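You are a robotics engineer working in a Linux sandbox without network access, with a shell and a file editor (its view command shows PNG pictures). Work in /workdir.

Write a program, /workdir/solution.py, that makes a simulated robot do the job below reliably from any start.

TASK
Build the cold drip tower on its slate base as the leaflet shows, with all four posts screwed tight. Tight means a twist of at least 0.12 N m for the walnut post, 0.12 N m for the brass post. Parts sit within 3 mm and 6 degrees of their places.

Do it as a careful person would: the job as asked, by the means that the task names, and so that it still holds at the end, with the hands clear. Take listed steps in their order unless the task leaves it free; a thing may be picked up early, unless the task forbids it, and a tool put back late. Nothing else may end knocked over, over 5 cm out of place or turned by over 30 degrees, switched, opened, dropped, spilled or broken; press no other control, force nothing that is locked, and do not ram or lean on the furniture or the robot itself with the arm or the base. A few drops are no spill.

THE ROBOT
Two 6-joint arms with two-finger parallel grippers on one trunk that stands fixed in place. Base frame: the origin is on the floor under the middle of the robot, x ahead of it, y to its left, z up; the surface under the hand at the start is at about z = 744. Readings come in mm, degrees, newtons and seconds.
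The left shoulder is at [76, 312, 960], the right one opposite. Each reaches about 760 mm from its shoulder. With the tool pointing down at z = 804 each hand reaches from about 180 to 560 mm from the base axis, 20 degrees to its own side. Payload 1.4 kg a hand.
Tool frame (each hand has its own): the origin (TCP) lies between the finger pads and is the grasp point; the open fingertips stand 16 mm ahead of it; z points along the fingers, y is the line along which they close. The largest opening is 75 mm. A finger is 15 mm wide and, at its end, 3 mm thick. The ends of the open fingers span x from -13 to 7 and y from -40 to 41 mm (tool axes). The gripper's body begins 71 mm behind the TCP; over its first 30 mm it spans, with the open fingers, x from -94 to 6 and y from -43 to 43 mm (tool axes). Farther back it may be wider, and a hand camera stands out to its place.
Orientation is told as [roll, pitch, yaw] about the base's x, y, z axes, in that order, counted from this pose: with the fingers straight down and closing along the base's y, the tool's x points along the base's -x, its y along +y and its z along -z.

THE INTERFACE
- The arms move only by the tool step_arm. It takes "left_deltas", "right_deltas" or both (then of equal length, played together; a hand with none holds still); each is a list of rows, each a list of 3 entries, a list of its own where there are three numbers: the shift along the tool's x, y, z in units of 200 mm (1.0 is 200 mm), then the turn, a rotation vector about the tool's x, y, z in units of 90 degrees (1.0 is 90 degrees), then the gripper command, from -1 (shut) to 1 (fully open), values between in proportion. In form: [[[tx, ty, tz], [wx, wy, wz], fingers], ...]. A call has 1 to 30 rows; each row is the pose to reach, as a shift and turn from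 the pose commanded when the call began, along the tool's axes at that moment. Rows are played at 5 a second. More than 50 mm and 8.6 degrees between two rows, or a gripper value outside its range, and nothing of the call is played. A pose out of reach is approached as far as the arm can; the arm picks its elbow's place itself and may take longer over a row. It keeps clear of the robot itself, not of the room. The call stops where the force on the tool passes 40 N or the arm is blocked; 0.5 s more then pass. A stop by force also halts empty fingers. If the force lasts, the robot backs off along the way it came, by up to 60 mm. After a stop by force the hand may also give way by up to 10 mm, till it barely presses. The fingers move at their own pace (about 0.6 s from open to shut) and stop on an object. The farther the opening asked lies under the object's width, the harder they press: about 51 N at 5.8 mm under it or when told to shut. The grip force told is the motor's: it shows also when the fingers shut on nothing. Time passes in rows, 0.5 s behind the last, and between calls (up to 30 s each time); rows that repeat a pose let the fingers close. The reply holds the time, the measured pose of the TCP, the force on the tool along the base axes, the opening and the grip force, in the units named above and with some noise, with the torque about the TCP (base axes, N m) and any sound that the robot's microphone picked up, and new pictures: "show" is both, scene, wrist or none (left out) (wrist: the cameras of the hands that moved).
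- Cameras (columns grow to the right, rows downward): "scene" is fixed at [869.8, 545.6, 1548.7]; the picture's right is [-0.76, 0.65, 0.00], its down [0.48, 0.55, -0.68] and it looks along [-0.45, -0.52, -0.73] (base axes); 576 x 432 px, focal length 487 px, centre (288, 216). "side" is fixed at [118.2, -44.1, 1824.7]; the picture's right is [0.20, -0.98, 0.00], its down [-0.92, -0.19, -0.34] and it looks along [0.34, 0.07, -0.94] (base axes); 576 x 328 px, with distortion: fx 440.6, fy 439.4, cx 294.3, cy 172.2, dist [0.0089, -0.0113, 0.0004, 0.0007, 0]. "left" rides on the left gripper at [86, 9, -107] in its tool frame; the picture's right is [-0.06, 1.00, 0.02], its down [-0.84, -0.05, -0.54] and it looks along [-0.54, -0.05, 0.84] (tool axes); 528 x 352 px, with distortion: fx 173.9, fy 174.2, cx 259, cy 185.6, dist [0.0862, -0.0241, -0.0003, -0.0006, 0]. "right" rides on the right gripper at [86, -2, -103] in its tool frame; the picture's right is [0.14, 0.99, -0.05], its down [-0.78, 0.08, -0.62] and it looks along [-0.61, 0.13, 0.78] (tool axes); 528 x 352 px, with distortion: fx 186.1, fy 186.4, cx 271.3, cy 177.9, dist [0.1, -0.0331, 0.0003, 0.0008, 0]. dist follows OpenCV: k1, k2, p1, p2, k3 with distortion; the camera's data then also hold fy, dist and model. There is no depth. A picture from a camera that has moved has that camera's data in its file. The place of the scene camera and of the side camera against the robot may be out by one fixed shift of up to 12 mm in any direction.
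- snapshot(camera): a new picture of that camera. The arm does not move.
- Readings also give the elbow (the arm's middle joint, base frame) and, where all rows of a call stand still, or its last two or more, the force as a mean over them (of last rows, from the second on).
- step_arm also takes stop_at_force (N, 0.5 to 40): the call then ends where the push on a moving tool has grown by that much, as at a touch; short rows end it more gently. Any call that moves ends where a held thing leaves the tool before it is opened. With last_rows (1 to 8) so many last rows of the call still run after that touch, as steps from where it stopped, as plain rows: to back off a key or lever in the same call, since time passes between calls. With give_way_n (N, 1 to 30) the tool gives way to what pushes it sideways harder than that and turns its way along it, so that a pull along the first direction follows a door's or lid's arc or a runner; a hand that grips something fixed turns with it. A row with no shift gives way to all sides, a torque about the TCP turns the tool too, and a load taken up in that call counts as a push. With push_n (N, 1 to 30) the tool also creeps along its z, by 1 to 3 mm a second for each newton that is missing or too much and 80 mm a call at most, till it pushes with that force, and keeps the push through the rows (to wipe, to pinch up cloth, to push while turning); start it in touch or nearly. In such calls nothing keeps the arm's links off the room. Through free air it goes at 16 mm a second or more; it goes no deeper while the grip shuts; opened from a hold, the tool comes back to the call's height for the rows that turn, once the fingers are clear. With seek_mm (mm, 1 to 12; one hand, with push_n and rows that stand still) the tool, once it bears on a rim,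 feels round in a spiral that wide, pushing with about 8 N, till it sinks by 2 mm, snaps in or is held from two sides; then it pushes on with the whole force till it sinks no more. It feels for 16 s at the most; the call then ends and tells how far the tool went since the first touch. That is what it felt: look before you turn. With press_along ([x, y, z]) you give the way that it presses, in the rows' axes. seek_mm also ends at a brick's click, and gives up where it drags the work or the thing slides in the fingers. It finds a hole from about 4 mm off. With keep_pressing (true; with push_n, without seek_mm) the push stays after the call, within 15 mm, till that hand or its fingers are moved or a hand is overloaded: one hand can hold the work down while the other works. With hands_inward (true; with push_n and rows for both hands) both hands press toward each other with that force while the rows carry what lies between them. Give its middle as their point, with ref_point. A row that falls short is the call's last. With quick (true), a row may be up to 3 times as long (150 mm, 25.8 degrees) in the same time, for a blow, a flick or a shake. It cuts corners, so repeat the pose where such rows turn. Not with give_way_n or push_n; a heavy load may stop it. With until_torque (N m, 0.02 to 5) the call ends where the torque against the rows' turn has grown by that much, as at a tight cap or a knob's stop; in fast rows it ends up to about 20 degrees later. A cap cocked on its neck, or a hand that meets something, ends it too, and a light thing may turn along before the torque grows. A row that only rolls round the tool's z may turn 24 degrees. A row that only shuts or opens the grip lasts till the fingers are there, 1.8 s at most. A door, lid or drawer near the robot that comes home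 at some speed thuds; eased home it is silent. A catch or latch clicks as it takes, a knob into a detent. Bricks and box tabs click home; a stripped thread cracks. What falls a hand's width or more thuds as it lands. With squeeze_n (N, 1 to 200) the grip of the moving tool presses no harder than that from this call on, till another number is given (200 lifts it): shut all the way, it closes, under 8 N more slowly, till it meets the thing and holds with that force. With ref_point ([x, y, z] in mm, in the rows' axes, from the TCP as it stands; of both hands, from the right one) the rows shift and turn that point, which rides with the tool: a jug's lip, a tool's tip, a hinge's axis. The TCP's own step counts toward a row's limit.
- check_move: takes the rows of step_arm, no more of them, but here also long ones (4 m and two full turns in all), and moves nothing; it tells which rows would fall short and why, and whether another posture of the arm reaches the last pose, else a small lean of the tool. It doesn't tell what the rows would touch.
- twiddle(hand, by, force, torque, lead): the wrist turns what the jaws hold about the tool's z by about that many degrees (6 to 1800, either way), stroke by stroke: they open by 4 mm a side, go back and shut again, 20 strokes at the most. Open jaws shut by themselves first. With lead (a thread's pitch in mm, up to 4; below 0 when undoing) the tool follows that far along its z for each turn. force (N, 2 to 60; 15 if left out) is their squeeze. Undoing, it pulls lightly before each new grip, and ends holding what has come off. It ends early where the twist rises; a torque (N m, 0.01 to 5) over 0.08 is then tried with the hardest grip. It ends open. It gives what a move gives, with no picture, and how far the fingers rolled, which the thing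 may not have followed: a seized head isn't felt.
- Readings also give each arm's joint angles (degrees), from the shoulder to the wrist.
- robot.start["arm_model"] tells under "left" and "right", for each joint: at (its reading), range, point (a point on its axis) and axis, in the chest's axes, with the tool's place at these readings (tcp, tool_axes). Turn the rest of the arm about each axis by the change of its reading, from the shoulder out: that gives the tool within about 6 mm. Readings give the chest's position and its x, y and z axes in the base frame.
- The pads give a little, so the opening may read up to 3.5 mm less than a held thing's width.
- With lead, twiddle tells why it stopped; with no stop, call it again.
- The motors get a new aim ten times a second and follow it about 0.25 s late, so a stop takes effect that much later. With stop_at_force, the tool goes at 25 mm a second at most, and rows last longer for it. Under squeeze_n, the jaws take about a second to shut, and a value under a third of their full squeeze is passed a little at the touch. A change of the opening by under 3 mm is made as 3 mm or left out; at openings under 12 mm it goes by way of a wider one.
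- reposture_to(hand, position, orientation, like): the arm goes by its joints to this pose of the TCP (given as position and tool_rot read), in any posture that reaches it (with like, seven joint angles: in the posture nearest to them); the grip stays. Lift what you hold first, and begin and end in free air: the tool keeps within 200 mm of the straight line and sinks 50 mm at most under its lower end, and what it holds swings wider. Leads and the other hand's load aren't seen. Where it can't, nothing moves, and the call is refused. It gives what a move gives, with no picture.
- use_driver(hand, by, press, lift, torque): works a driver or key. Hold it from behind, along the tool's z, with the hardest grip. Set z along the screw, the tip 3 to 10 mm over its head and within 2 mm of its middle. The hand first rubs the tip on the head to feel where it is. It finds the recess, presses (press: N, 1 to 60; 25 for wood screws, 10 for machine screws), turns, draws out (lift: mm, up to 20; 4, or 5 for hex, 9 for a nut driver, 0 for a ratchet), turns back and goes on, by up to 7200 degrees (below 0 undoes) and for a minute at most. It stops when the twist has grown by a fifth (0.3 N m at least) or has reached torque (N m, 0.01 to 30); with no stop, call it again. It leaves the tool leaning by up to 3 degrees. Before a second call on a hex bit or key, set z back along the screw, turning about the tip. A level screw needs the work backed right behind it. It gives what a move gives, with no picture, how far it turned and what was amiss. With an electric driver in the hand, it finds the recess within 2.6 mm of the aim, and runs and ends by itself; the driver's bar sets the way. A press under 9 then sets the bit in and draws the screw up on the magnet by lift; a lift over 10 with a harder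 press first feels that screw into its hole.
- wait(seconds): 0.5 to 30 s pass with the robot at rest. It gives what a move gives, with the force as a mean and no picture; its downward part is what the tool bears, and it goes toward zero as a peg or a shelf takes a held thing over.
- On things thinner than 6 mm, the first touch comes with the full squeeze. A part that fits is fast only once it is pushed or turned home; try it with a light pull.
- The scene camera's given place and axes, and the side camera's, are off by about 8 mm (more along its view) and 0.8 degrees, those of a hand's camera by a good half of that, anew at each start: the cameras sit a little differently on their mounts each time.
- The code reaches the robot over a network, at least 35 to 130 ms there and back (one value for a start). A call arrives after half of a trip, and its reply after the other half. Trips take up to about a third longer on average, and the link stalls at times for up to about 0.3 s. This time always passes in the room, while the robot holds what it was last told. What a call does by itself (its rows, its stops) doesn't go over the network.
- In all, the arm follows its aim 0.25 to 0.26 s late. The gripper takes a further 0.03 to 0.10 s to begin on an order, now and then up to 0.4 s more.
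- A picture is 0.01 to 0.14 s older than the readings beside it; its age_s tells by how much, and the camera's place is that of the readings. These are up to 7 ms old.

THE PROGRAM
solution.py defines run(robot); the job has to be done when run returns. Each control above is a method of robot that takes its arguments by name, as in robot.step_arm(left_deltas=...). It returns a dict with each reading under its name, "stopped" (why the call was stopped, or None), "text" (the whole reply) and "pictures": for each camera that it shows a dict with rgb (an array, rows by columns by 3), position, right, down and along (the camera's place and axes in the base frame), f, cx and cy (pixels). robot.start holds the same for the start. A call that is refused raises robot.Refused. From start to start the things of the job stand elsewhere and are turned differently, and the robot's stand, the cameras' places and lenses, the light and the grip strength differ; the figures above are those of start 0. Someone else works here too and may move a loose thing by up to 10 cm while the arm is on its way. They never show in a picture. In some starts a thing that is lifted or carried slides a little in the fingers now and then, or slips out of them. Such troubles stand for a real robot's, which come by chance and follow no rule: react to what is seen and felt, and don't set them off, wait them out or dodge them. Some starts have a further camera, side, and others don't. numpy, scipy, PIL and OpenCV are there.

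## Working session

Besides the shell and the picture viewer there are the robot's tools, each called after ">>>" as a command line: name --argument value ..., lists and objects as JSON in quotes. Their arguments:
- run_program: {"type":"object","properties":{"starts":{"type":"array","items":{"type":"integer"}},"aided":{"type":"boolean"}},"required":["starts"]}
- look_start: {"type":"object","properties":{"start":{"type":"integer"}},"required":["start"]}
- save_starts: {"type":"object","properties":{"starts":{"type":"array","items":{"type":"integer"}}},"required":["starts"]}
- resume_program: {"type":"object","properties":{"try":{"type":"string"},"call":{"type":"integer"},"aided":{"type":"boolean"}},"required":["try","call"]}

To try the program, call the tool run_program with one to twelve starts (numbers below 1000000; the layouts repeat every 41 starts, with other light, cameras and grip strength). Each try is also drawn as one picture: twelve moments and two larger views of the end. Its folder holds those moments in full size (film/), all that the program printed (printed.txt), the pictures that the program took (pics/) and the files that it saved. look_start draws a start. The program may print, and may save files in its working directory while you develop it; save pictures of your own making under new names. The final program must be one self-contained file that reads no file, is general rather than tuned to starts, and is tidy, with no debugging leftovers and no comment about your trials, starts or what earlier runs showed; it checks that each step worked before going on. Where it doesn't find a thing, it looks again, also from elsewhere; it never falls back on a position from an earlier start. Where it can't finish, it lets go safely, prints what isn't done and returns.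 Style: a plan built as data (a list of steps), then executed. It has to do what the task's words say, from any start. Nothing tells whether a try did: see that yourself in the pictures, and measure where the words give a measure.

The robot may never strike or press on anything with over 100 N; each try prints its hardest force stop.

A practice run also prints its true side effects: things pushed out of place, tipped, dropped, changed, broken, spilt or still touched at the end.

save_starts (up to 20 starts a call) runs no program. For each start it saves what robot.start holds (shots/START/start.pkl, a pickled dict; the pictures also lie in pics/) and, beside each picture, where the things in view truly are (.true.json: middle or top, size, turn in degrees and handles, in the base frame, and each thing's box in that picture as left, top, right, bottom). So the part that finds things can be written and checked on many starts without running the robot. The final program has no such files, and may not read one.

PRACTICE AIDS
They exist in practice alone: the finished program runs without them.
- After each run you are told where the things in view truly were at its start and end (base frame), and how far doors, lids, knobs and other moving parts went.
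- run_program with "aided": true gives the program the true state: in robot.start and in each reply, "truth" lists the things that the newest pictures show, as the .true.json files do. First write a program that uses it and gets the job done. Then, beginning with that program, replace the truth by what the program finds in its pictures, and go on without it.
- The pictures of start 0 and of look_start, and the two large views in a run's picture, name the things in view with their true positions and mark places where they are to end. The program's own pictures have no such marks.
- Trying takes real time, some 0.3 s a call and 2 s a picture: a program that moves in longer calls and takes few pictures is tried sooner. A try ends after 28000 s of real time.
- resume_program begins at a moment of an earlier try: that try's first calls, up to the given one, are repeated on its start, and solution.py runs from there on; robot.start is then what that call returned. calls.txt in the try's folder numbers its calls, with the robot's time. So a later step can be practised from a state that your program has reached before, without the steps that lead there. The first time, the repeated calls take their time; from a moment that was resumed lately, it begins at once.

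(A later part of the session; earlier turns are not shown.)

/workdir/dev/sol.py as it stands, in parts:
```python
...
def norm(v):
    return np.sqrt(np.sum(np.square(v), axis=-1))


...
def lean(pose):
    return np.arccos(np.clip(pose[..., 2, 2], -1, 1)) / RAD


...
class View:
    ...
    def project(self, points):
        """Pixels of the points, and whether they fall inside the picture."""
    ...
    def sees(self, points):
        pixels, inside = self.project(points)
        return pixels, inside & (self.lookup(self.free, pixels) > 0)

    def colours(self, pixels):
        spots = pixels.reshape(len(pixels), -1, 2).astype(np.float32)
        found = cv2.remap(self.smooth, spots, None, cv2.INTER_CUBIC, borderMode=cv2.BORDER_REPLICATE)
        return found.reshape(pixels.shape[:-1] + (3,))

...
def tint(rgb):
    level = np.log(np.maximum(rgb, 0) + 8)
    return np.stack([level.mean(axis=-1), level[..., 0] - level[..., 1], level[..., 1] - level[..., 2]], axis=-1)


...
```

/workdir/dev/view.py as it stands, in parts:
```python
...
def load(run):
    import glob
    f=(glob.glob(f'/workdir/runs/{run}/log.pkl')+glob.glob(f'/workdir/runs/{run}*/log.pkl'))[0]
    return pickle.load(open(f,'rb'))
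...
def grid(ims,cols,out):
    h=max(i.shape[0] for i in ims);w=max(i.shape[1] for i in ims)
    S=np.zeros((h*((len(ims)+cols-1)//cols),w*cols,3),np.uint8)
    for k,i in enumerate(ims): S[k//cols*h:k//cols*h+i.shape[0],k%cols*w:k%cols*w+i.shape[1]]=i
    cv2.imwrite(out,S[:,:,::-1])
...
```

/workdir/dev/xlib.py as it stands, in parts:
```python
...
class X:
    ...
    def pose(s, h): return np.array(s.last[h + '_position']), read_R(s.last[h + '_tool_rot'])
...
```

```bash
cd /workdir && cat > dev/t7.py <<'E'
from off import *
ims=[]
for d in (41,49,52,56,72):
    w,V,S=pickle.load(open(f'tmp/k010_start{d}.pkl','rb')); T=load(f'010_start{d}')[0]['o']['truth']; w2=pickle.load(open(f'tmp/f010_start{d}.pkl','rb'))[0]
    print(d,[t['centre'] for t in T if 'finial' in t['name']],[(t.pose[:3,3].round(),lean(t.pose).round()) for t in w2.things if t.shape.name=='brass finial'])
    C=[np.array(t['centre']) for t in T if 'finial' in t['name']]
    for c in C:
        vs=sorted([v for v in V if v.sees(c)[1]],key=lambda v:norm(v.eye-c)/v.focus[0])[:8]
        print(np.array([tint(v.colours(v.project(c[None])[0]))[0]-w2.greys[v.hand] for v in vs]).T)
        for v in vs:
            p=v.project(c)[0]; sc=4; ims.append(cv2.warpAffine(v.rgb,np.array([[-sc,0,90+sc*p[0]],[0,-sc,90+sc*p[1]]]),(180,180),flags=cv2.INTER_CUBIC))
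        ims+=[ims[-1]*0]*(8-len(vs))
grid(ims,8,'tmp/a.png')
E
python3 dev/t7.py
```

```text
41 [[589.0, 330.0, 754.0], [464.0, 251.0, 768.0]] [(array([458., 246., 755.]), np.float64(0.0)), (array([397., 442., 767.]), np.float64(85.0))]
[[-0.08  0.01 -0.38 -0.65 -0.23 -0.06 -0.21 -0.22]
 [ 0.16  0.21  0.27  0.41  0.25  0.21  0.27  0.25]
 [ 0.41  0.73  1.03  0.56  0.76  0.62  0.47  0.68]]
[[ 0.22  0.13 -0.78 -0.55 -0.89 -0.63 -0.25 -0.51]
 [ 0.13  0.18  0.46  0.33  0.41  0.37  0.3   0.37]
 [ 0.48  0.59  1.62  1.16  1.51  1.2   0.83  1.03]]
49 [[616.0, 240.0, 771.0], [566.0, 352.0, 761.0]] [(array([568., 350., 749.]), np.float64(0.0)), (array([421., 432., 763.]), np.float64(91.0))]
[[-1.12 -1.19 -1.18 -0.89 -0.66 -0.74 -0.87 -0.61]
 [ 0.43  0.47  0.47  0.37  0.31  0.36  0.39  0.27]
 [ 0.51  0.6   0.54  1.34  0.64  0.99  1.47  0.75]]
[[-1.02 -0.83 -0.57 -0.68 -0.72 -0.8  -0.94 -0.85]
 [ 0.36  0.31  0.27  0.25  0.27  0.33  0.32  0.26]
 [ 1.05  1.14  0.93  0.87  1.03  1.13  1.24  0.79]]
52 [[357.0, -113.0, 759.0], [586.0, -82.0, 759.0]] [(array([ 362., -109.,  743.]), np.float64(0.0)), (array([592., -76., 743.]), np.float64(0.0))]
[[ 0.47  0.06 -0.05 -0.21 -1.14 -1.12 -0.43 -0.94]
 [ 0.14  0.19  0.22  0.24  0.5   0.47  0.27  0.49]
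 [ 0.57  0.77  0.86  0.81  1.62  1.68  1.04  1.52]]
[[-0.83 -0.66 -0.81 -0.34 -0.66 -0.83 -0.65 -0.87]
 [ 0.46  0.5   0.45  0.26  0.48  0.38  0.45  0.55]
 [ 1.42  1.42  1.31  0.82  1.21  1.31  1.3   1.92]]
56 [[370.0, 273.0, 766.0], [400.0, 385.0, 766.0]] [(array([355., 540., 748.]), np.float64(84.0)), (array([332., 526., 764.]), np.float64(93.0))]
[[ 0.06 -0.01 -1.01 -0.82 -1.05 -0.87 -1.34 -0.5 ]
 [ 0.2   0.22  0.46  0.44  0.48  0.46  0.56  0.36]
 [ 0.81  0.79  1.73  1.46  1.8   1.67  2.04  1.27]]
[[-1.04 -0.07 -0.78 -0.7  -0.56 -0.28 -1.2  -1.26]
 [ 0.4   0.27  0.4   0.41  0.36  0.28  0.53  0.58]
 [ 1.49  0.95  1.43  1.24  1.22  0.93  2.11  2.15]]
72 [[474.0, 456.0, 744.0], [528.0, 401.0, 741.0]] [(array([471., 454., 733.]), np.float64(0.0)), (array([398., 543., 741.]), np.float64(82.0))]
[[ 0.31 -0.69  0.1  -0.59 -0.27 -0.49 -0.69 -0.79]
 [ 0.2   0.41  0.24 -0.06  0.25  0.32 -0.09  0.42]
 [ 0.63  1.43  0.64  0.2   0.67  1.04 -0.06  1.33]]
[[-0.02  0.34 -0.12 -0.09  0.31 -0.6  -0.3  -0.04]
 [ 0.24  0.22  0.09  0.28  0.22 -0.12  0.44  0.24]
 [ 0.87  0.72  0.33  0.89  0.58 -0.03  0.73  0.88]]
```

View /workdir/tmp/a.png

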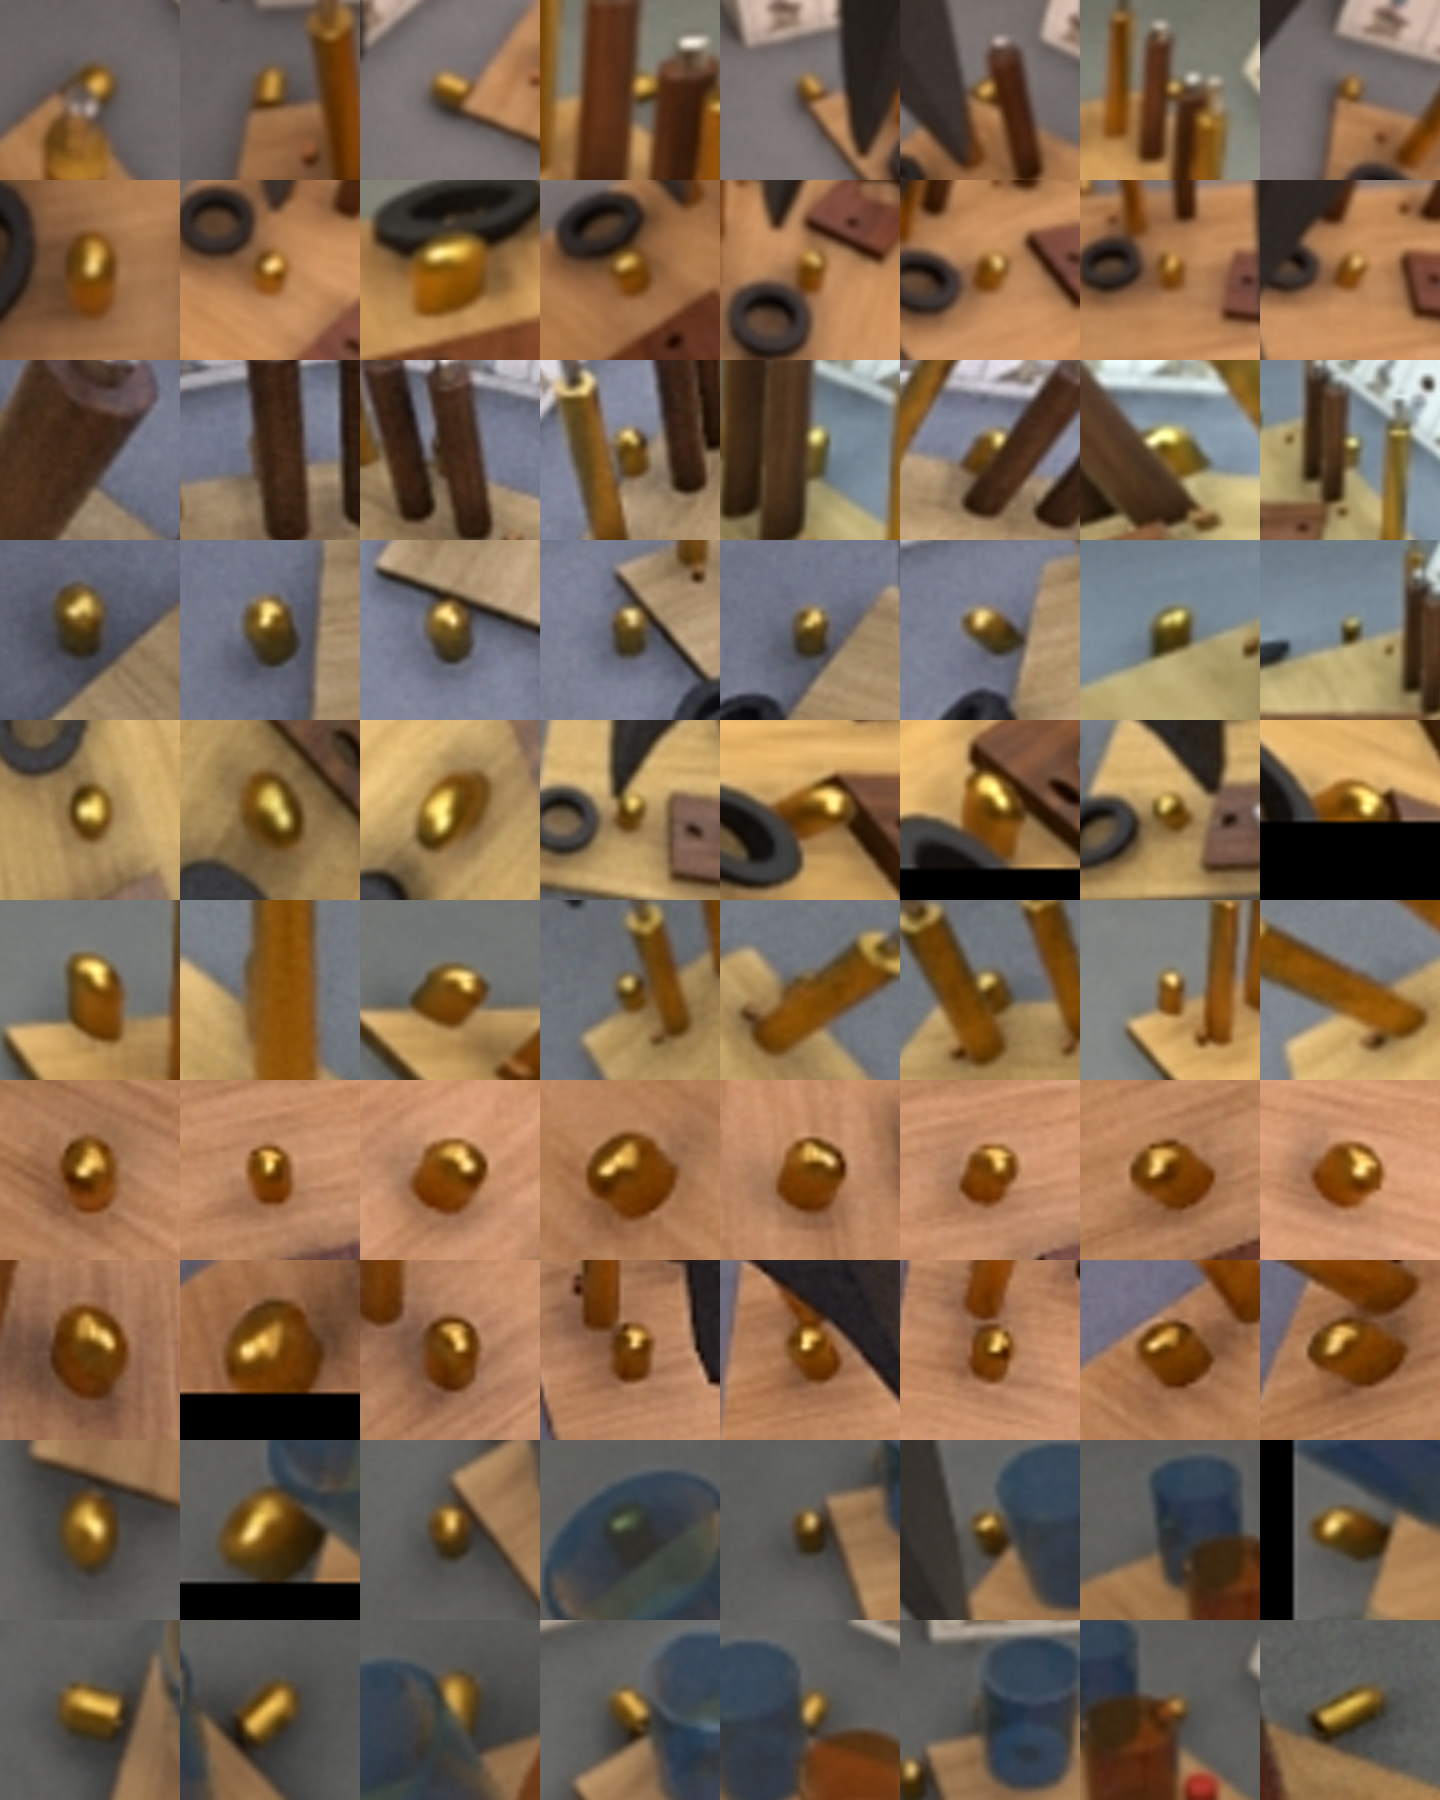

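```bash
cd /workdir && ls . src dev tmp runs | head -120 && wc -l src/*.py dev/*.py && cat src/a_geometry.py
```

```text
.:
dev
pics
runs
shots
solution.py
src
start0
tmp

dev:
a3.py
boxpnp.py
build.py
e1.py
e2.py
e3.py
e4.py
e5.py
fitfinger.py
fitk.py
off.py
plot.py
rect.py
sba.py
sol.py
t1.py
t2.py
t3.py
t4.py
t5.py
t6.py
t7.py
t8.py
view.py
xlib.py

runs:
004_start82
005_start1
005_start14
005_start4
006_start1
007_start1
008_start1
009_start82
010_start41
010_start43
010_start47
010_start49
010_start52
010_start56
010_start58
010_start69
010_start72
010_start74
010_start76
010_start81

src:
a_geometry.py
b_shapes.py
c_vision.py
d_finding.py

tmp:
a.png
b.png
f010_start41.pkl
f010_start43.pkl
f010_start47.pkl
f010_start49.pkl
f010_start52.pkl
f010_start56.pkl
f010_start58.pkl
f010_start69.pkl
f010_start72.pkl
f010_start74.pkl
f010_start76.pkl
f010_start81.pkl
k009_start82.pkl
k010_start41.pkl
k010_start43.pkl
k010_start47.pkl
k010_start49.pkl
k010_start52.pkl
k010_start56.pkl
k010_start58.pkl
k010_start69.pkl
k010_start72.pkl
k010_start74.pkl
k010_start76.pkl
k010_start81.pkl
kx.pkl
l009_start82.pkl
l010_start41.pkl
l010_start43.pkl
l010_start47.pkl
l010_start49.pkl
l010_start52.pkl
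l010_start56.pkl
l010_start58.pkl
l010_start69.pkl
l010_start72.pkl
l010_start74.pkl
l010_start76.pkl
l010_start81.pkl
layout.py
sba_005_start1.pkl
sba_005_start14.pkl
sba_005_start4.pkl
sheet.py
truth.py
w009.pkl
w009_start82.pkl
w010_start41.pkl
w010_start43.pkl
w010_start47.pkl
w010_start49.pkl
   179 src/a_geometry.py
   246 src/b_shapes.py
   467 src/c_vision.py
   202 src/d_finding.py
    15 dev/a3.py
    52 dev/boxpnp.py
     4 dev/build.py
    14 dev/e1.py
    32 dev/e2.py
    31 dev/e3.py
    32 dev/e4.py
    14 dev/e5.py
    59 dev/fitfinger.py
    47 dev/fitk.py
    59 dev/off.py
    18 dev/plot.py
    17 dev/rect.py
    43 dev/sba.py
  1100 dev/sol.py
    15 dev/t1.py
    23 dev/t2.py
     7 dev/t3.py
     9 dev/t4.py
    18 dev/t5.py
    29 dev/t6.py
    13 dev/t7.py
    33 dev/t8.py
    22 dev/view.py
    88 dev/xlib.py
  2888 total
"""Builds the cold drip tower on its slate base.

The hand cameras calibrate the arms and locate the parts by fitting shape models
to edges. PLAN lists the leaflet's steps; each is carried out and then checked.
Lengths are in mm, angles in degrees, poses are 4 x 4 matrices in the base frame.
"""
from copy import copy
from dataclasses import dataclass
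from itertools import combinations, product

import cv2
import numpy as np
from scipy.spatial.transform import Rotation

# ---------------------------------------------------------------- geometry

RAD = np.pi / 180
EX, EY, EZ = np.eye(3)


class Failed(Exception):
    """An action did not have the result it was meant to have."""


def norm(v):
    return np.sqrt(np.sum(np.square(v), axis=-1))


def unit(v):
    return v / np.maximum(norm(v), 1e-12)[..., None]


def shift(offset):
    offset = np.asarray(offset, float)
    pose = np.tile(np.eye(4), offset.shape[:-1] + (1, 1))
    pose[..., :3, 3] = offset
    return pose


def turn(axis, angle=1.0):
    vector = np.asarray(angle, float)[..., None] * axis * RAD
    pose = shift(np.zeros_like(vector))
    matrix = Rotation.from_rotvec(vector.reshape(-1, 3)).as_matrix()
    pose[..., :3, :3] = matrix.reshape(vector.shape + (3,))
    return pose


def inverse(pose):
    return np.linalg.inv(pose)


def rotated(pose, vectors):
    return np.asarray(vectors, float) @ np.swapaxes(pose[..., :3, :3], -1, -2)


def placed(pose, points):
    origin = pose[..., :3, 3]
    return rotated(pose, points) + (origin if np.ndim(points) == 1 else origin[..., None, :])


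def raised(pose, height):
    return shift(np.multiply.outer(height, EZ)) @ pose


def twisted(pose, twist):
    """The pose shifted by twist[:3] and turned about its origin by twist[3:]."""
    result = turn(twist[..., 3:]) @ pose
    result[..., :3, 3] = pose[..., :3, 3] + twist[..., :3]
    return result


def twist_between(start, end):
    angle = Rotation.from_matrix(end[:3, :3] @ start[:3, :3].T).as_rotvec() / RAD
    return np.r_[end[:3, 3] - start[:3, 3], angle]


def twist_transfer(source, target):
    """Matrix that restates a twist about one point as a twist about another."""
    matrix = np.eye(6)
    matrix[:3, 3:] = np.cross(np.eye(3), target - source).T * RAD
    return matrix


def lean(pose):
    return np.arccos(np.clip(pose[..., 2, 2], -1, 1)) / RAD


def heading(vector):
    return np.arctan2(vector[..., 1], vector[..., 0]) / RAD


def aligned(pose, direction):
    """The pose turned by the least angle that points its z along the direction."""
    axis = np.cross(pose[:3, 2], direction)
    angle = np.arctan2(norm(axis), pose[:3, 2] @ direction) / RAD
    return twisted(pose, np.r_[0, 0, 0, unit(axis) * angle])


# -------------------------------------------------------------- kinematics

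SIDE = {"left": 1, "right": -1}
OTHER = {"left": "right", "right": "left"}
STANDS = {hand: shift((60, 300 * side, 960)) for hand, side in SIDE.items()}
JOINT_AXES = np.array([EZ, EY, EY, EY, EZ, EX])
LINKS = np.array([(0, 0, 0), (20, 0, 0), (0, 0, 264), (245, 0, 60), (74, 0, 0), (0, 0, 0)])
FLANGE = shift((166.25, 0, -44)) @ turn(EY, 90)
JOINT_LOW = np.array([-140, -88, -74, -88, -88, -118])
JOINT_HIGH = np.array([140, 118, 85, 88, 88, 118])
FULL_OPENING = 75.0
LINK_MASSES = [(1, 1.3, (0, 0, 132)), (2, 1.0, (122, 0, 45)), (3, 0.45, (60, 0, 45)),
               (4, 0.4, (20, 0, 0)), (5, 0.7, (75, 0, -5))]


def link_frames(stand, joints):
    """Frames of the six links and of the tool."""
    frames = [stand]
    for k in range(6):
        frames.append(frames[-1] @ shift(LINKS[k]) @ turn(JOINT_AXES[k], joints[..., k]))
    return np.stack(frames[1:] + [frames[-1] @ FLANGE], axis=-3)


def forward(stand, joints):
    return link_frames(stand, joints)[..., 6, :, :]


def backward(stand, pose):
    """Joint angles for a tool pose; beyond reach the elbow ends outside its range."""
    wrist = inverse(stand) @ pose @ inverse(FLANGE)
    centre = wrist[..., :3, 3]
    swing = heading(centre)
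    m = turn(EZ, -swing) @ wrist
    pitch = np.arctan2(-m[..., 2, 0], m[..., 0, 0])
    x = norm(centre[..., :2]) - LINKS[1, 0] - LINKS[4, 0] * np.cos(pitch)
    z = centre[..., 2] + LINKS[4, 0] * np.sin(pitch)
    upper, lower = norm(LINKS[2]), norm(LINKS[3])
    bend = np.arccos(np.clip((x * x + z * z - upper ** 2 - lower ** 2) / (2 * upper * lower), -1, 1))
    lift = np.arctan2(x, z) - np.arctan2(lower * np.sin(bend), upper + lower * np.cos(bend))
    elbow = bend - np.arctan2(LINKS[3, 0], LINKS[3, 2])
    return np.stack([swing * RAD, lift, elbow, pitch - lift - elbow,
                     np.arcsin(np.clip(m[..., 1, 0], -1, 1)),
                     np.arctan2(-m[..., 1, 2], m[..., 1, 1])], axis=-1) / RAD


def joint_room(joints):
    return np.minimum(joints - JOINT_LOW, JOINT_HIGH - joints).min(axis=-1)


def jacobian(frames):
    """Twist of the tool for one degree at each joint."""
    axes = np.einsum("kij,kj->ki", frames[:6, :3, :3], JOINT_AXES)
    return np.r_[np.cross(axes, frames[6, :3, 3] - frames[:6, :3, 3]).T * RAD, axes.T]


def gravity_torques(joints):
    frames = link_frames(np.eye(4), joints)
    levers = np.cross(np.einsum("kij,kj->ki", frames[:6, :3, :3], JOINT_AXES), EZ)
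    torques = np.zeros(6)
    for link, mass, centre in LINK_MASSES:
        moments = np.sum((placed(frames[link], centre) - frames[:6, :3, 3]) * levers, axis=1)
        torques[:link + 1] += 0.00981 * mass * moments[:link + 1]
    return torques


def read_pose(hand, reply):
    roll, pitch, yaw = reply[hand + "_tool_rot"]
    attitude = turn(EZ, yaw) @ turn(EY, pitch) @ turn(EX, roll) @ turn(EY, 180)
    return shift(reply[hand + "_position"]) @ attitude


def read_joints(hand, reply):
    """The joint readings, sharpened by the finer reading of the tool's pose."""
    told, side = reply[hand + "_joint angles"], SIDE[hand]
    joints = np.array([-side * told[0], told[1], told[3] - 90, told[4],
                       side * (told[5] - 90), -side * told[6]])
    weights = np.repeat([0.3, 1.0], 3)
    frames = link_frames(STANDS[hand], joints)
    slope = jacobian(frames) * weights[:, None]
    miss = twist_between(frames[6], read_pose(hand, reply)) * weights
    return joints + np.linalg.solve(slope.T @ slope + np.eye(6), slope.T @ miss)
```

```bash
cd /workdir && cat src/b_shapes.py
```

```text
# ------------------------------------------------------------------ shapes

EDGE_STEP = 2.5
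FACETS = 12


def prism(x, low, high):
    """Bounding planes of a cone's frustum between two (radius, height) pairs."""
    (r0, z0), (r1, z1) = low, high
    out, up = unit(np.array([z1 - z0, r0 - r1], float))
    a = np.arange(FACETS) * 2 * np.pi / FACETS
    sides = np.c_[out * np.cos(a), out * np.sin(a), np.full(FACETS, up),
                  -out * (0.966 * r0 + x * np.cos(a)) - up * z0]
    return np.r_[sides, [[0, 0, -1, z0], [0, 0, 1, -z1]]]


def block(low, high):
    """Bounding planes of a box."""
    return np.resize(np.r_[np.c_[-np.eye(3), low], np.c_[np.eye(3), np.negative(high)]], (FACETS + 2, 4))


def depth_outside(solids, points):
    """How far each point lies outside each convex solid."""
    flat = solids.reshape(-1, 4).astype(np.float32)
    heights = flat[:, :3] @ points.reshape(-1, 3).T.astype(np.float32) + flat[:, 3:]
    depth = heights.reshape(len(solids), FACETS + 2, -1).max(axis=1)
    return depth.T.reshape(points.shape[:-1] + (len(solids),))


def hidden(solids, points, eye, slack=0.25):
    """Whether a solid lies between each point and the eye."""
    flat = solids.reshape(-1, 4).astype(np.float32)
    shape = (len(solids), FACETS + 2, points.size // 3)
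    start = flat[:, :3] @ points.reshape(-1, 3).T.astype(np.float32) + flat[:, 3:] + slack
    rate = flat[:, :3] @ (eye - points).reshape(-1, 3).T.astype(np.float32)
    crossing = -start / np.where(rate == 0, 1e-9, rate)
    enter = np.where(rate < 0, crossing, 0).reshape(shape).max(axis=1, initial=0)
    leave = np.where(rate >= 0, crossing, 1).reshape(shape).min(axis=1, initial=1)
    return (enter < leave).any(axis=0).reshape(points.shape[:-1])


def straight_edge(start, end, face, other_face):
    """Edge samples: point, tangent and the spans of the two faces that meet there."""
    start, end = np.array(start, float), np.array(end, float)
    count = max(1, int(norm(end - start) / EDGE_STEP) - 1)
    points = start + np.outer(np.arange(1, count + 1) / (count + 1), end - start)
    return np.stack(np.broadcast_arrays(points, unit(end - start), face, other_face), axis=1)


def round_edge(x, corner, before, after):
    count = max(8, int(2 * np.pi * corner[0] / EDGE_STEP))
    a = np.arange(count) * 2 * np.pi / count
    out = np.c_[np.cos(a), np.sin(a), 0 * a]
    point, face, other_face = (out * r + EZ * z for r, z in (corner, before, after))
    return np.stack([point + EX * x, np.cross(EZ, out), face - point, other_face - point], axis=1)


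class Shape:
    """Edges, smooth flanks and solids of a part, with its foot at the origin."""

    def __init__(self, name, clear=False):
        self.name, self.clear = name, clear
        self.edges = np.zeros((0, 4, 3))
        self.tubes = np.zeros(0)
        self.flanks = np.zeros((0, 5))
        self.solids = np.zeros((0, FACETS + 2, 4))
        self.round = True
        self.paint = []
        self.profile = None

    def _add_edges(self, edges, tube=0.0):
        self.edges = np.r_[self.edges, edges]
        self.tubes = np.r_[self.tubes, np.full(len(edges), tube)]
        self.height = self.edges[:, 0, 2].max()
        self.radius = norm(self.edges[:, 0, :2]).max()

    def turned(self, *profile, at=(0,)):
        """Add a turned piece; its (radius, height) profile runs up the outside, then inward."""
        self.profile = np.array(profile, float)
        for x in at:
            for before, corner, after in zip(((0, profile[0][1]),) + profile, profile, profile[1:]):
                self._add_edges(round_edge(x, corner, before, after))
            for (r0, z0), (r1, z1) in zip(profile, profile[1:]):
                if z1 > z0:
                    count = max(1, int((z1 - z0) / EDGE_STEP) - 1)
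                    facing = unit(np.array([z1 - z0, r0 - r1], float))
                    self.flanks = np.r_[self.flanks, [
                        (x, r0 + t * (r1 - r0), z0 + t * (z1 - z0), *facing)
                        for t in np.arange(1, count + 1) / (count + 1)]]
                    self.solids = np.r_[self.solids, [prism(x, (r0, z0), (r1, z1))]]
        return self

    def slab(self, length, width, height, holes=()):
        self.round = False
        corners = np.array([(1, 1, 0), (-1, 1, 0), (-1, -1, 0), (1, -1, 0)]) * (length / 2, width / 2, 0)
        up = EZ * height
        for k in range(4):
            a, b, c = corners[k], corners[k - 1], corners[k - 2]
            self._add_edges(straight_edge(a, b, c - b, up))
            self._add_edges(straight_edge(a + up, b + up, c - b, -up))
            self._add_edges(straight_edge(b, b + up, a - b, c - b))
        for x, radius in holes:
            self._add_edges(round_edge(x, (radius, height), (radius + 9, height), (radius, 0)))
        self.solids = np.r_[self.solids, [block(corners[2], corners[0] + up)]]
        return self

    def hoop(self, radius, height, tube):
        for side in (-1, 1):
            self._add_edges(round_edge(0, *[(radius, height)] * 3), side * tube)
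        return self

    def painted(self, colour, heights, radius=0.0, spots=None):
        """Note the colour that shows at these heights, on a circle or at the given spots."""
        if spots is None:
            spots = turn(EZ, np.arange(0, 360, 60 if radius else 360))[:, :2, 0] * radius
        self.paint.append((colour, np.array([(*spot, z) for spot in spots for z in heights], float)))
        return self

    def outline(self, eyes, stride=1):
        """Edge samples as seen from each eye, and which of them the part does not hide."""
        eyes = eyes[:, None]
        edges = np.tile(self.edges[::stride], (len(eyes), 1, 1, 1))
        if self.tubes.any():
            bulge = unit(np.cross(edges[:, :, 1], eyes - edges[:, :, 0])) * self.tubes[::stride, None]
            edges += bulge[:, :, None] * np.array([1, 0, -2, -2])[:, None]
        x, r, z, out, up = self.flanks[::stride].T
        relative = eyes - np.outer(x, EX)
        grazing = (r + up / out * (z - relative[..., 2])) / np.maximum(norm(relative[..., :2]), 1e-6)
        samples, exists = [edges], [np.ones(edges.shape[:2], bool)]
        for side in (-1, 1):
            a = heading(relative) * RAD + side * np.arccos(np.clip(grazing, -1, 1))
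            ray = np.stack([np.cos(a), np.sin(a), 0 * a], axis=-1)
            radial = ray * r[:, None]
            samples.append(np.stack([radial + np.outer(x, EX) + np.outer(z, EZ),
                                     np.outer(out, EZ) - ray * up[:, None], -2 * radial, -2 * radial], axis=2))
            exists.append(np.abs(grazing) < 0.95)
        samples = np.concatenate(samples, axis=1)
        return samples, np.concatenate(exists, axis=1) & ~hidden(self.solids, samples[:, :, 0], eyes)


BASE_TOP, WALNUT_TOP, BRASS_TOP, DECK_TOP = 19.6, 97.0, 100.0, 12.0
WALNUT_X, BRASS_X = 72.0, 50.0

# Brightness, redness and yellowness against the table's grey: mean and spread.
COLOURS = {"table": [(0, 0, 0), (0.16, 0.03, 0.04)], "board": [(0.1, 0.24, 0.39), (0.2, 0.06, 0.09)],
           "slate": [(-0.55, 0, -0.02), (0.17, 0.04, 0.05)], "black": [(-0.85, 0.04, 0.02), (0.28, 0.06, 0.07)],
           "walnut": [(-0.4, 0.35, 0.2), (0.24, 0.09, 0.11)], "shaded walnut": [(-1.05, 0.48, 0.48), (0.3, 0.09, 0.2)],
           "cork": [(0.06, 0.31, 0.44), (0.17, 0.06, 0.1)], "glass": [(0, 0.08, 0.15), (0.22, 0.1, 0.18)],
           "amber": [(-0.6, 0.55, 0.53), (0.3, 0.17, 0.28)], "blue": [(-0.48, -0.16, -0.17), (0.25, 0.07, 0.14)],
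           "white": [(0.55, 0.05, 0.06), (0.2, 0.04, 0.05)], "steel": [(0.5, 0.03, 0.03), (0.33, 0.05, 0.07)],
           "red": [(-0.15, 0.85, 0), (0.28, 0.2, 0.14)], "brass": [(-0.35, 0.3, 0.98), (0.45, 0.12, 0.3)],
           "beech": [(-0.3, 0.45, 0.55), (0.35, 0.12, 0.2)]}

BASE = (Shape("slate base").slab(190, 120, BASE_TOP).hoop(31.5, 21.6, 1.45)
        .turned((3.5, BASE_TOP), (3.5, 30.5), (0, 30.5), at=(-WALNUT_X, WALNUT_X))
        .painted("slate", [17], spots=product((-80, -40, 0, 40, 80), (-47, 47))))
LONG_DECK = (Shape("long deck").slab(170, 58, DECK_TOP, [(0, 19.2), (-WALNUT_X, 5.2), (WALNUT_X, 5.2)])
             .turned((3.5, DECK_TOP), (3.5, 22.7), (0, 22.7), at=(-BRASS_X, BRASS_X))
             .painted("walnut", [9], spots=product((-75, -38, 38, 75), (-18, 18))))
SHORT_DECK = (Shape("short deck").slab(128, 58, DECK_TOP, [(0, 19.2), (-BRASS_X, 4.1), (BRASS_X, 4.1)])
              .painted("walnut", [9], spots=product((-55, -28, 28, 55), (-18, 18))))
COASTER = Shape("cork coaster").turned((28.4, 0), (28.5, 8.6), (0, 8.6)).painted("cork", [7], 20)
WALNUT_POST = (Shape("walnut post").turned((9.9, 0), (9.9, WALNUT_TOP), (4.7, WALNUT_TOP), (4.6, 107.5), (0, 107.5))
               .painted("shaded walnut", [16, 48, 80]))
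BRASS_POST = (Shape("brass post").turned((9, 0), (9, BRASS_TOP), (3.8, BRASS_TOP), (3.8, 123), (0, 123))
              .painted("brass", [16, 48, 80]))
SERVER = Shape("glass server", clear=True).turned((26.9, 0), (27.9, 69.5), (25.5, 69.5)).painted("glass", [24, 48])
RING = (Shape("seat ring").turned((18.5, 0), (19, 7.5), (23.9, 7.5), (23.9, 16), (14.8, 16), (14.8, 0))
        .painted("black", [12], 19.5))
AMBER_GLASS = (Shape("amber glass", clear=True).turned((13.6, 0), (14, 13.4), (27, 13.4), (27, 65.7), (24.5, 65.7))
               .painted("amber", [24, 48]))
BLUE_GLASS = (Shape("blue glass", clear=True).turned((13.6, 0), (14, 13.4), (27, 13.4), (27, 79.7), (24.5, 79.7))
              .painted("blue", [24, 48]))
FILTER = (Shape("white filter").turned((22.3, 0), (22.8, 5.6), (2.5, 5.6), (2.5, 29.7), (6.9, 29.7), (6.7, 40), (0, 40))
          .painted("white", [4], 15))
SPREADER = (Shape("drip spreader").turned((23.2, 0), (23.5, 4.2), (27.7, 4.2), (28, 14.4), (24.8, 14.4), (24.8, 8))
            .painted("steel", [8], 14))
NOZZLE = (Shape("drip nozzle").turned((5.8, 0), (6.6, 27), (11.6, 27), (11.6, 29.2), (2.3, 29.2), (2.3, 66.7),
                                      (7.5, 66.7), (7.3, 77.5), (0, 77.5))
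          .painted("red", [72]).painted("brass", [16, 24]))
COVER = (Shape("walnut cover").turned((23.6, 0), (24, 4.5), (27.3, 4.5), (27.6, 12.9), (7.5, 12.9), (6.6, 25.5), (0, 25.5))
         .painted("walnut", [10], 19).painted("brass", [20]))
FINIAL = Shape("brass finial").turned((9, 0), (9.2, 19.2), (5, 25), (0, 25)).painted("brass", [8, 16])
HOLDER = Shape("wooden holder").turned((15.2, 0), (15.3, 26), (7.2, 26), (7.2, 0)).painted("beech", [16], 10)

# The three ridges of the finger on +y, from its root to its tip.
FINGER_INNER = np.array([(5, 3, -52), (5, 0.5, -11.8), (5, 0, 16)])
FINGER_OUTER = np.array([(5.1, 24.2, -52), (5, 7.6, -11.8), (5, 2.7, 16)])
FINGER_BACK = np.array([(-54.5, 2.6, -38), (-18.7, 0.2, 1.2), (-5.2, 0.1, 16)])


def finger_edges(opening):
    """Edge samples of both fingers in the tool's frame."""
    edges = [straight_edge((4, -1, 16.5), (4, 3, 16.5), -9 * EZ, -9 * EZ)]
    for k in range(2):
        edges.append(straight_edge(*FINGER_OUTER[k:k + 2], -9 * EY, -9 * EY))
        edges.append(straight_edge(*FINGER_BACK[k:k + 2], 9 * EY, 9 * EY))
    edges = np.concatenate(edges)
    edges[:, 0, 1] += opening / 2
    return np.r_[edges, edges * (1, -1, 1)]


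def gripper_hulls(opening):
    """Corner points of the convex pieces of the gripper that its own camera sees."""
    hulls = [np.array(list(product((-94, 8), (-48, 48), (-92, -53)))),
             np.array(list(product((-70, -14), (-30, 30), (-135, -92))))]
    for side in (1, -1):
        root = list(product((-94, 7), (3, 25), (-70, -50)))
        for corners in (np.r_[FINGER_INNER, FINGER_OUTER, FINGER_BACK, [(-72, 3, -55)]], root):
            hulls.append((corners + EY * opening / 2) * (1, side, 1))
    return hulls


def ball_row(start, end, count):
    return np.linspace(start, end, count)


FINGER_BALLS = np.concatenate([
    ball_row((4, 1.4, 14, 2), (-4, 1.4, 14, 2), 3), ball_row((3.5, 2, 8.5, 2.6), (-9, 1.5, 8.5, 2.4), 4),
    ball_row((2.5, 2.6, 2, 3.3), (-15, 1.8, 2, 2.7), 4), ball_row((2, 3.3, -5.5, 4), (-21, 2.2, -5.5, 3.2), 4),
    ball_row((0.5, 4.5, -14, 5.2), (-28, 3, -14, 4), 4), ball_row((-1, 7, -24, 7), (-36, 4, -24, 5.5), 4),
    ball_row((-3, 10, -37, 9.5), (-46, 7, -37, 7.5), 4), ball_row((-6, 14, -56, 13), (-80, 12, -62, 13), 4)])
BODY_BALLS = np.concatenate(
    [ball_row((x, -33, -72, 17), (x, 33, -72, 17), 4) for x in (-9, -32, -56, -79)]
    + [ball_row((-44, 0, -105, 33), (-44, 0, -175, 33), 3), [(-80, 0, -100, 18)]])
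ARM_BALLS = [(1, ball_row((0, 0, 90, 50), (0, 0, 264, 55), 3)),
             (2, ball_row((30, 0, 55, 48), (245, 0, 60, 42), 5)),
             (3, np.array([(35, 0, 0, 38), (74, 0, 62, 42), (35, 0, 50, 36)]))]


def hand_balls(opening, camera):
    """Spheres (x, y, z, radius) that cover the gripper and its camera, in the tool's frame."""
    finger = FINGER_BALLS + (0, opening / 2, 0, 0)
    housing = placed(camera, (0, 0, -12))
    bracket = ball_row((-10, 0, -122, 9), (*housing, 9), 7)
    return np.r_[finger, finger * (1, -1, 1, 1), BODY_BALLS, bracket, [(*housing, 21)]]


def moved_balls(pose, balls):
    centres = placed(pose, balls[:, :3])
    return np.concatenate([centres, np.broadcast_to(balls[:, 3:], centres.shape[:-1] + (1,))], axis=-1)


def arm_balls(frames, tool_balls):
    return np.concatenate([moved_balls(frames[..., link, :, :], balls)
                           for link, balls in ARM_BALLS + [(6, tool_balls)]], axis=-2)
```

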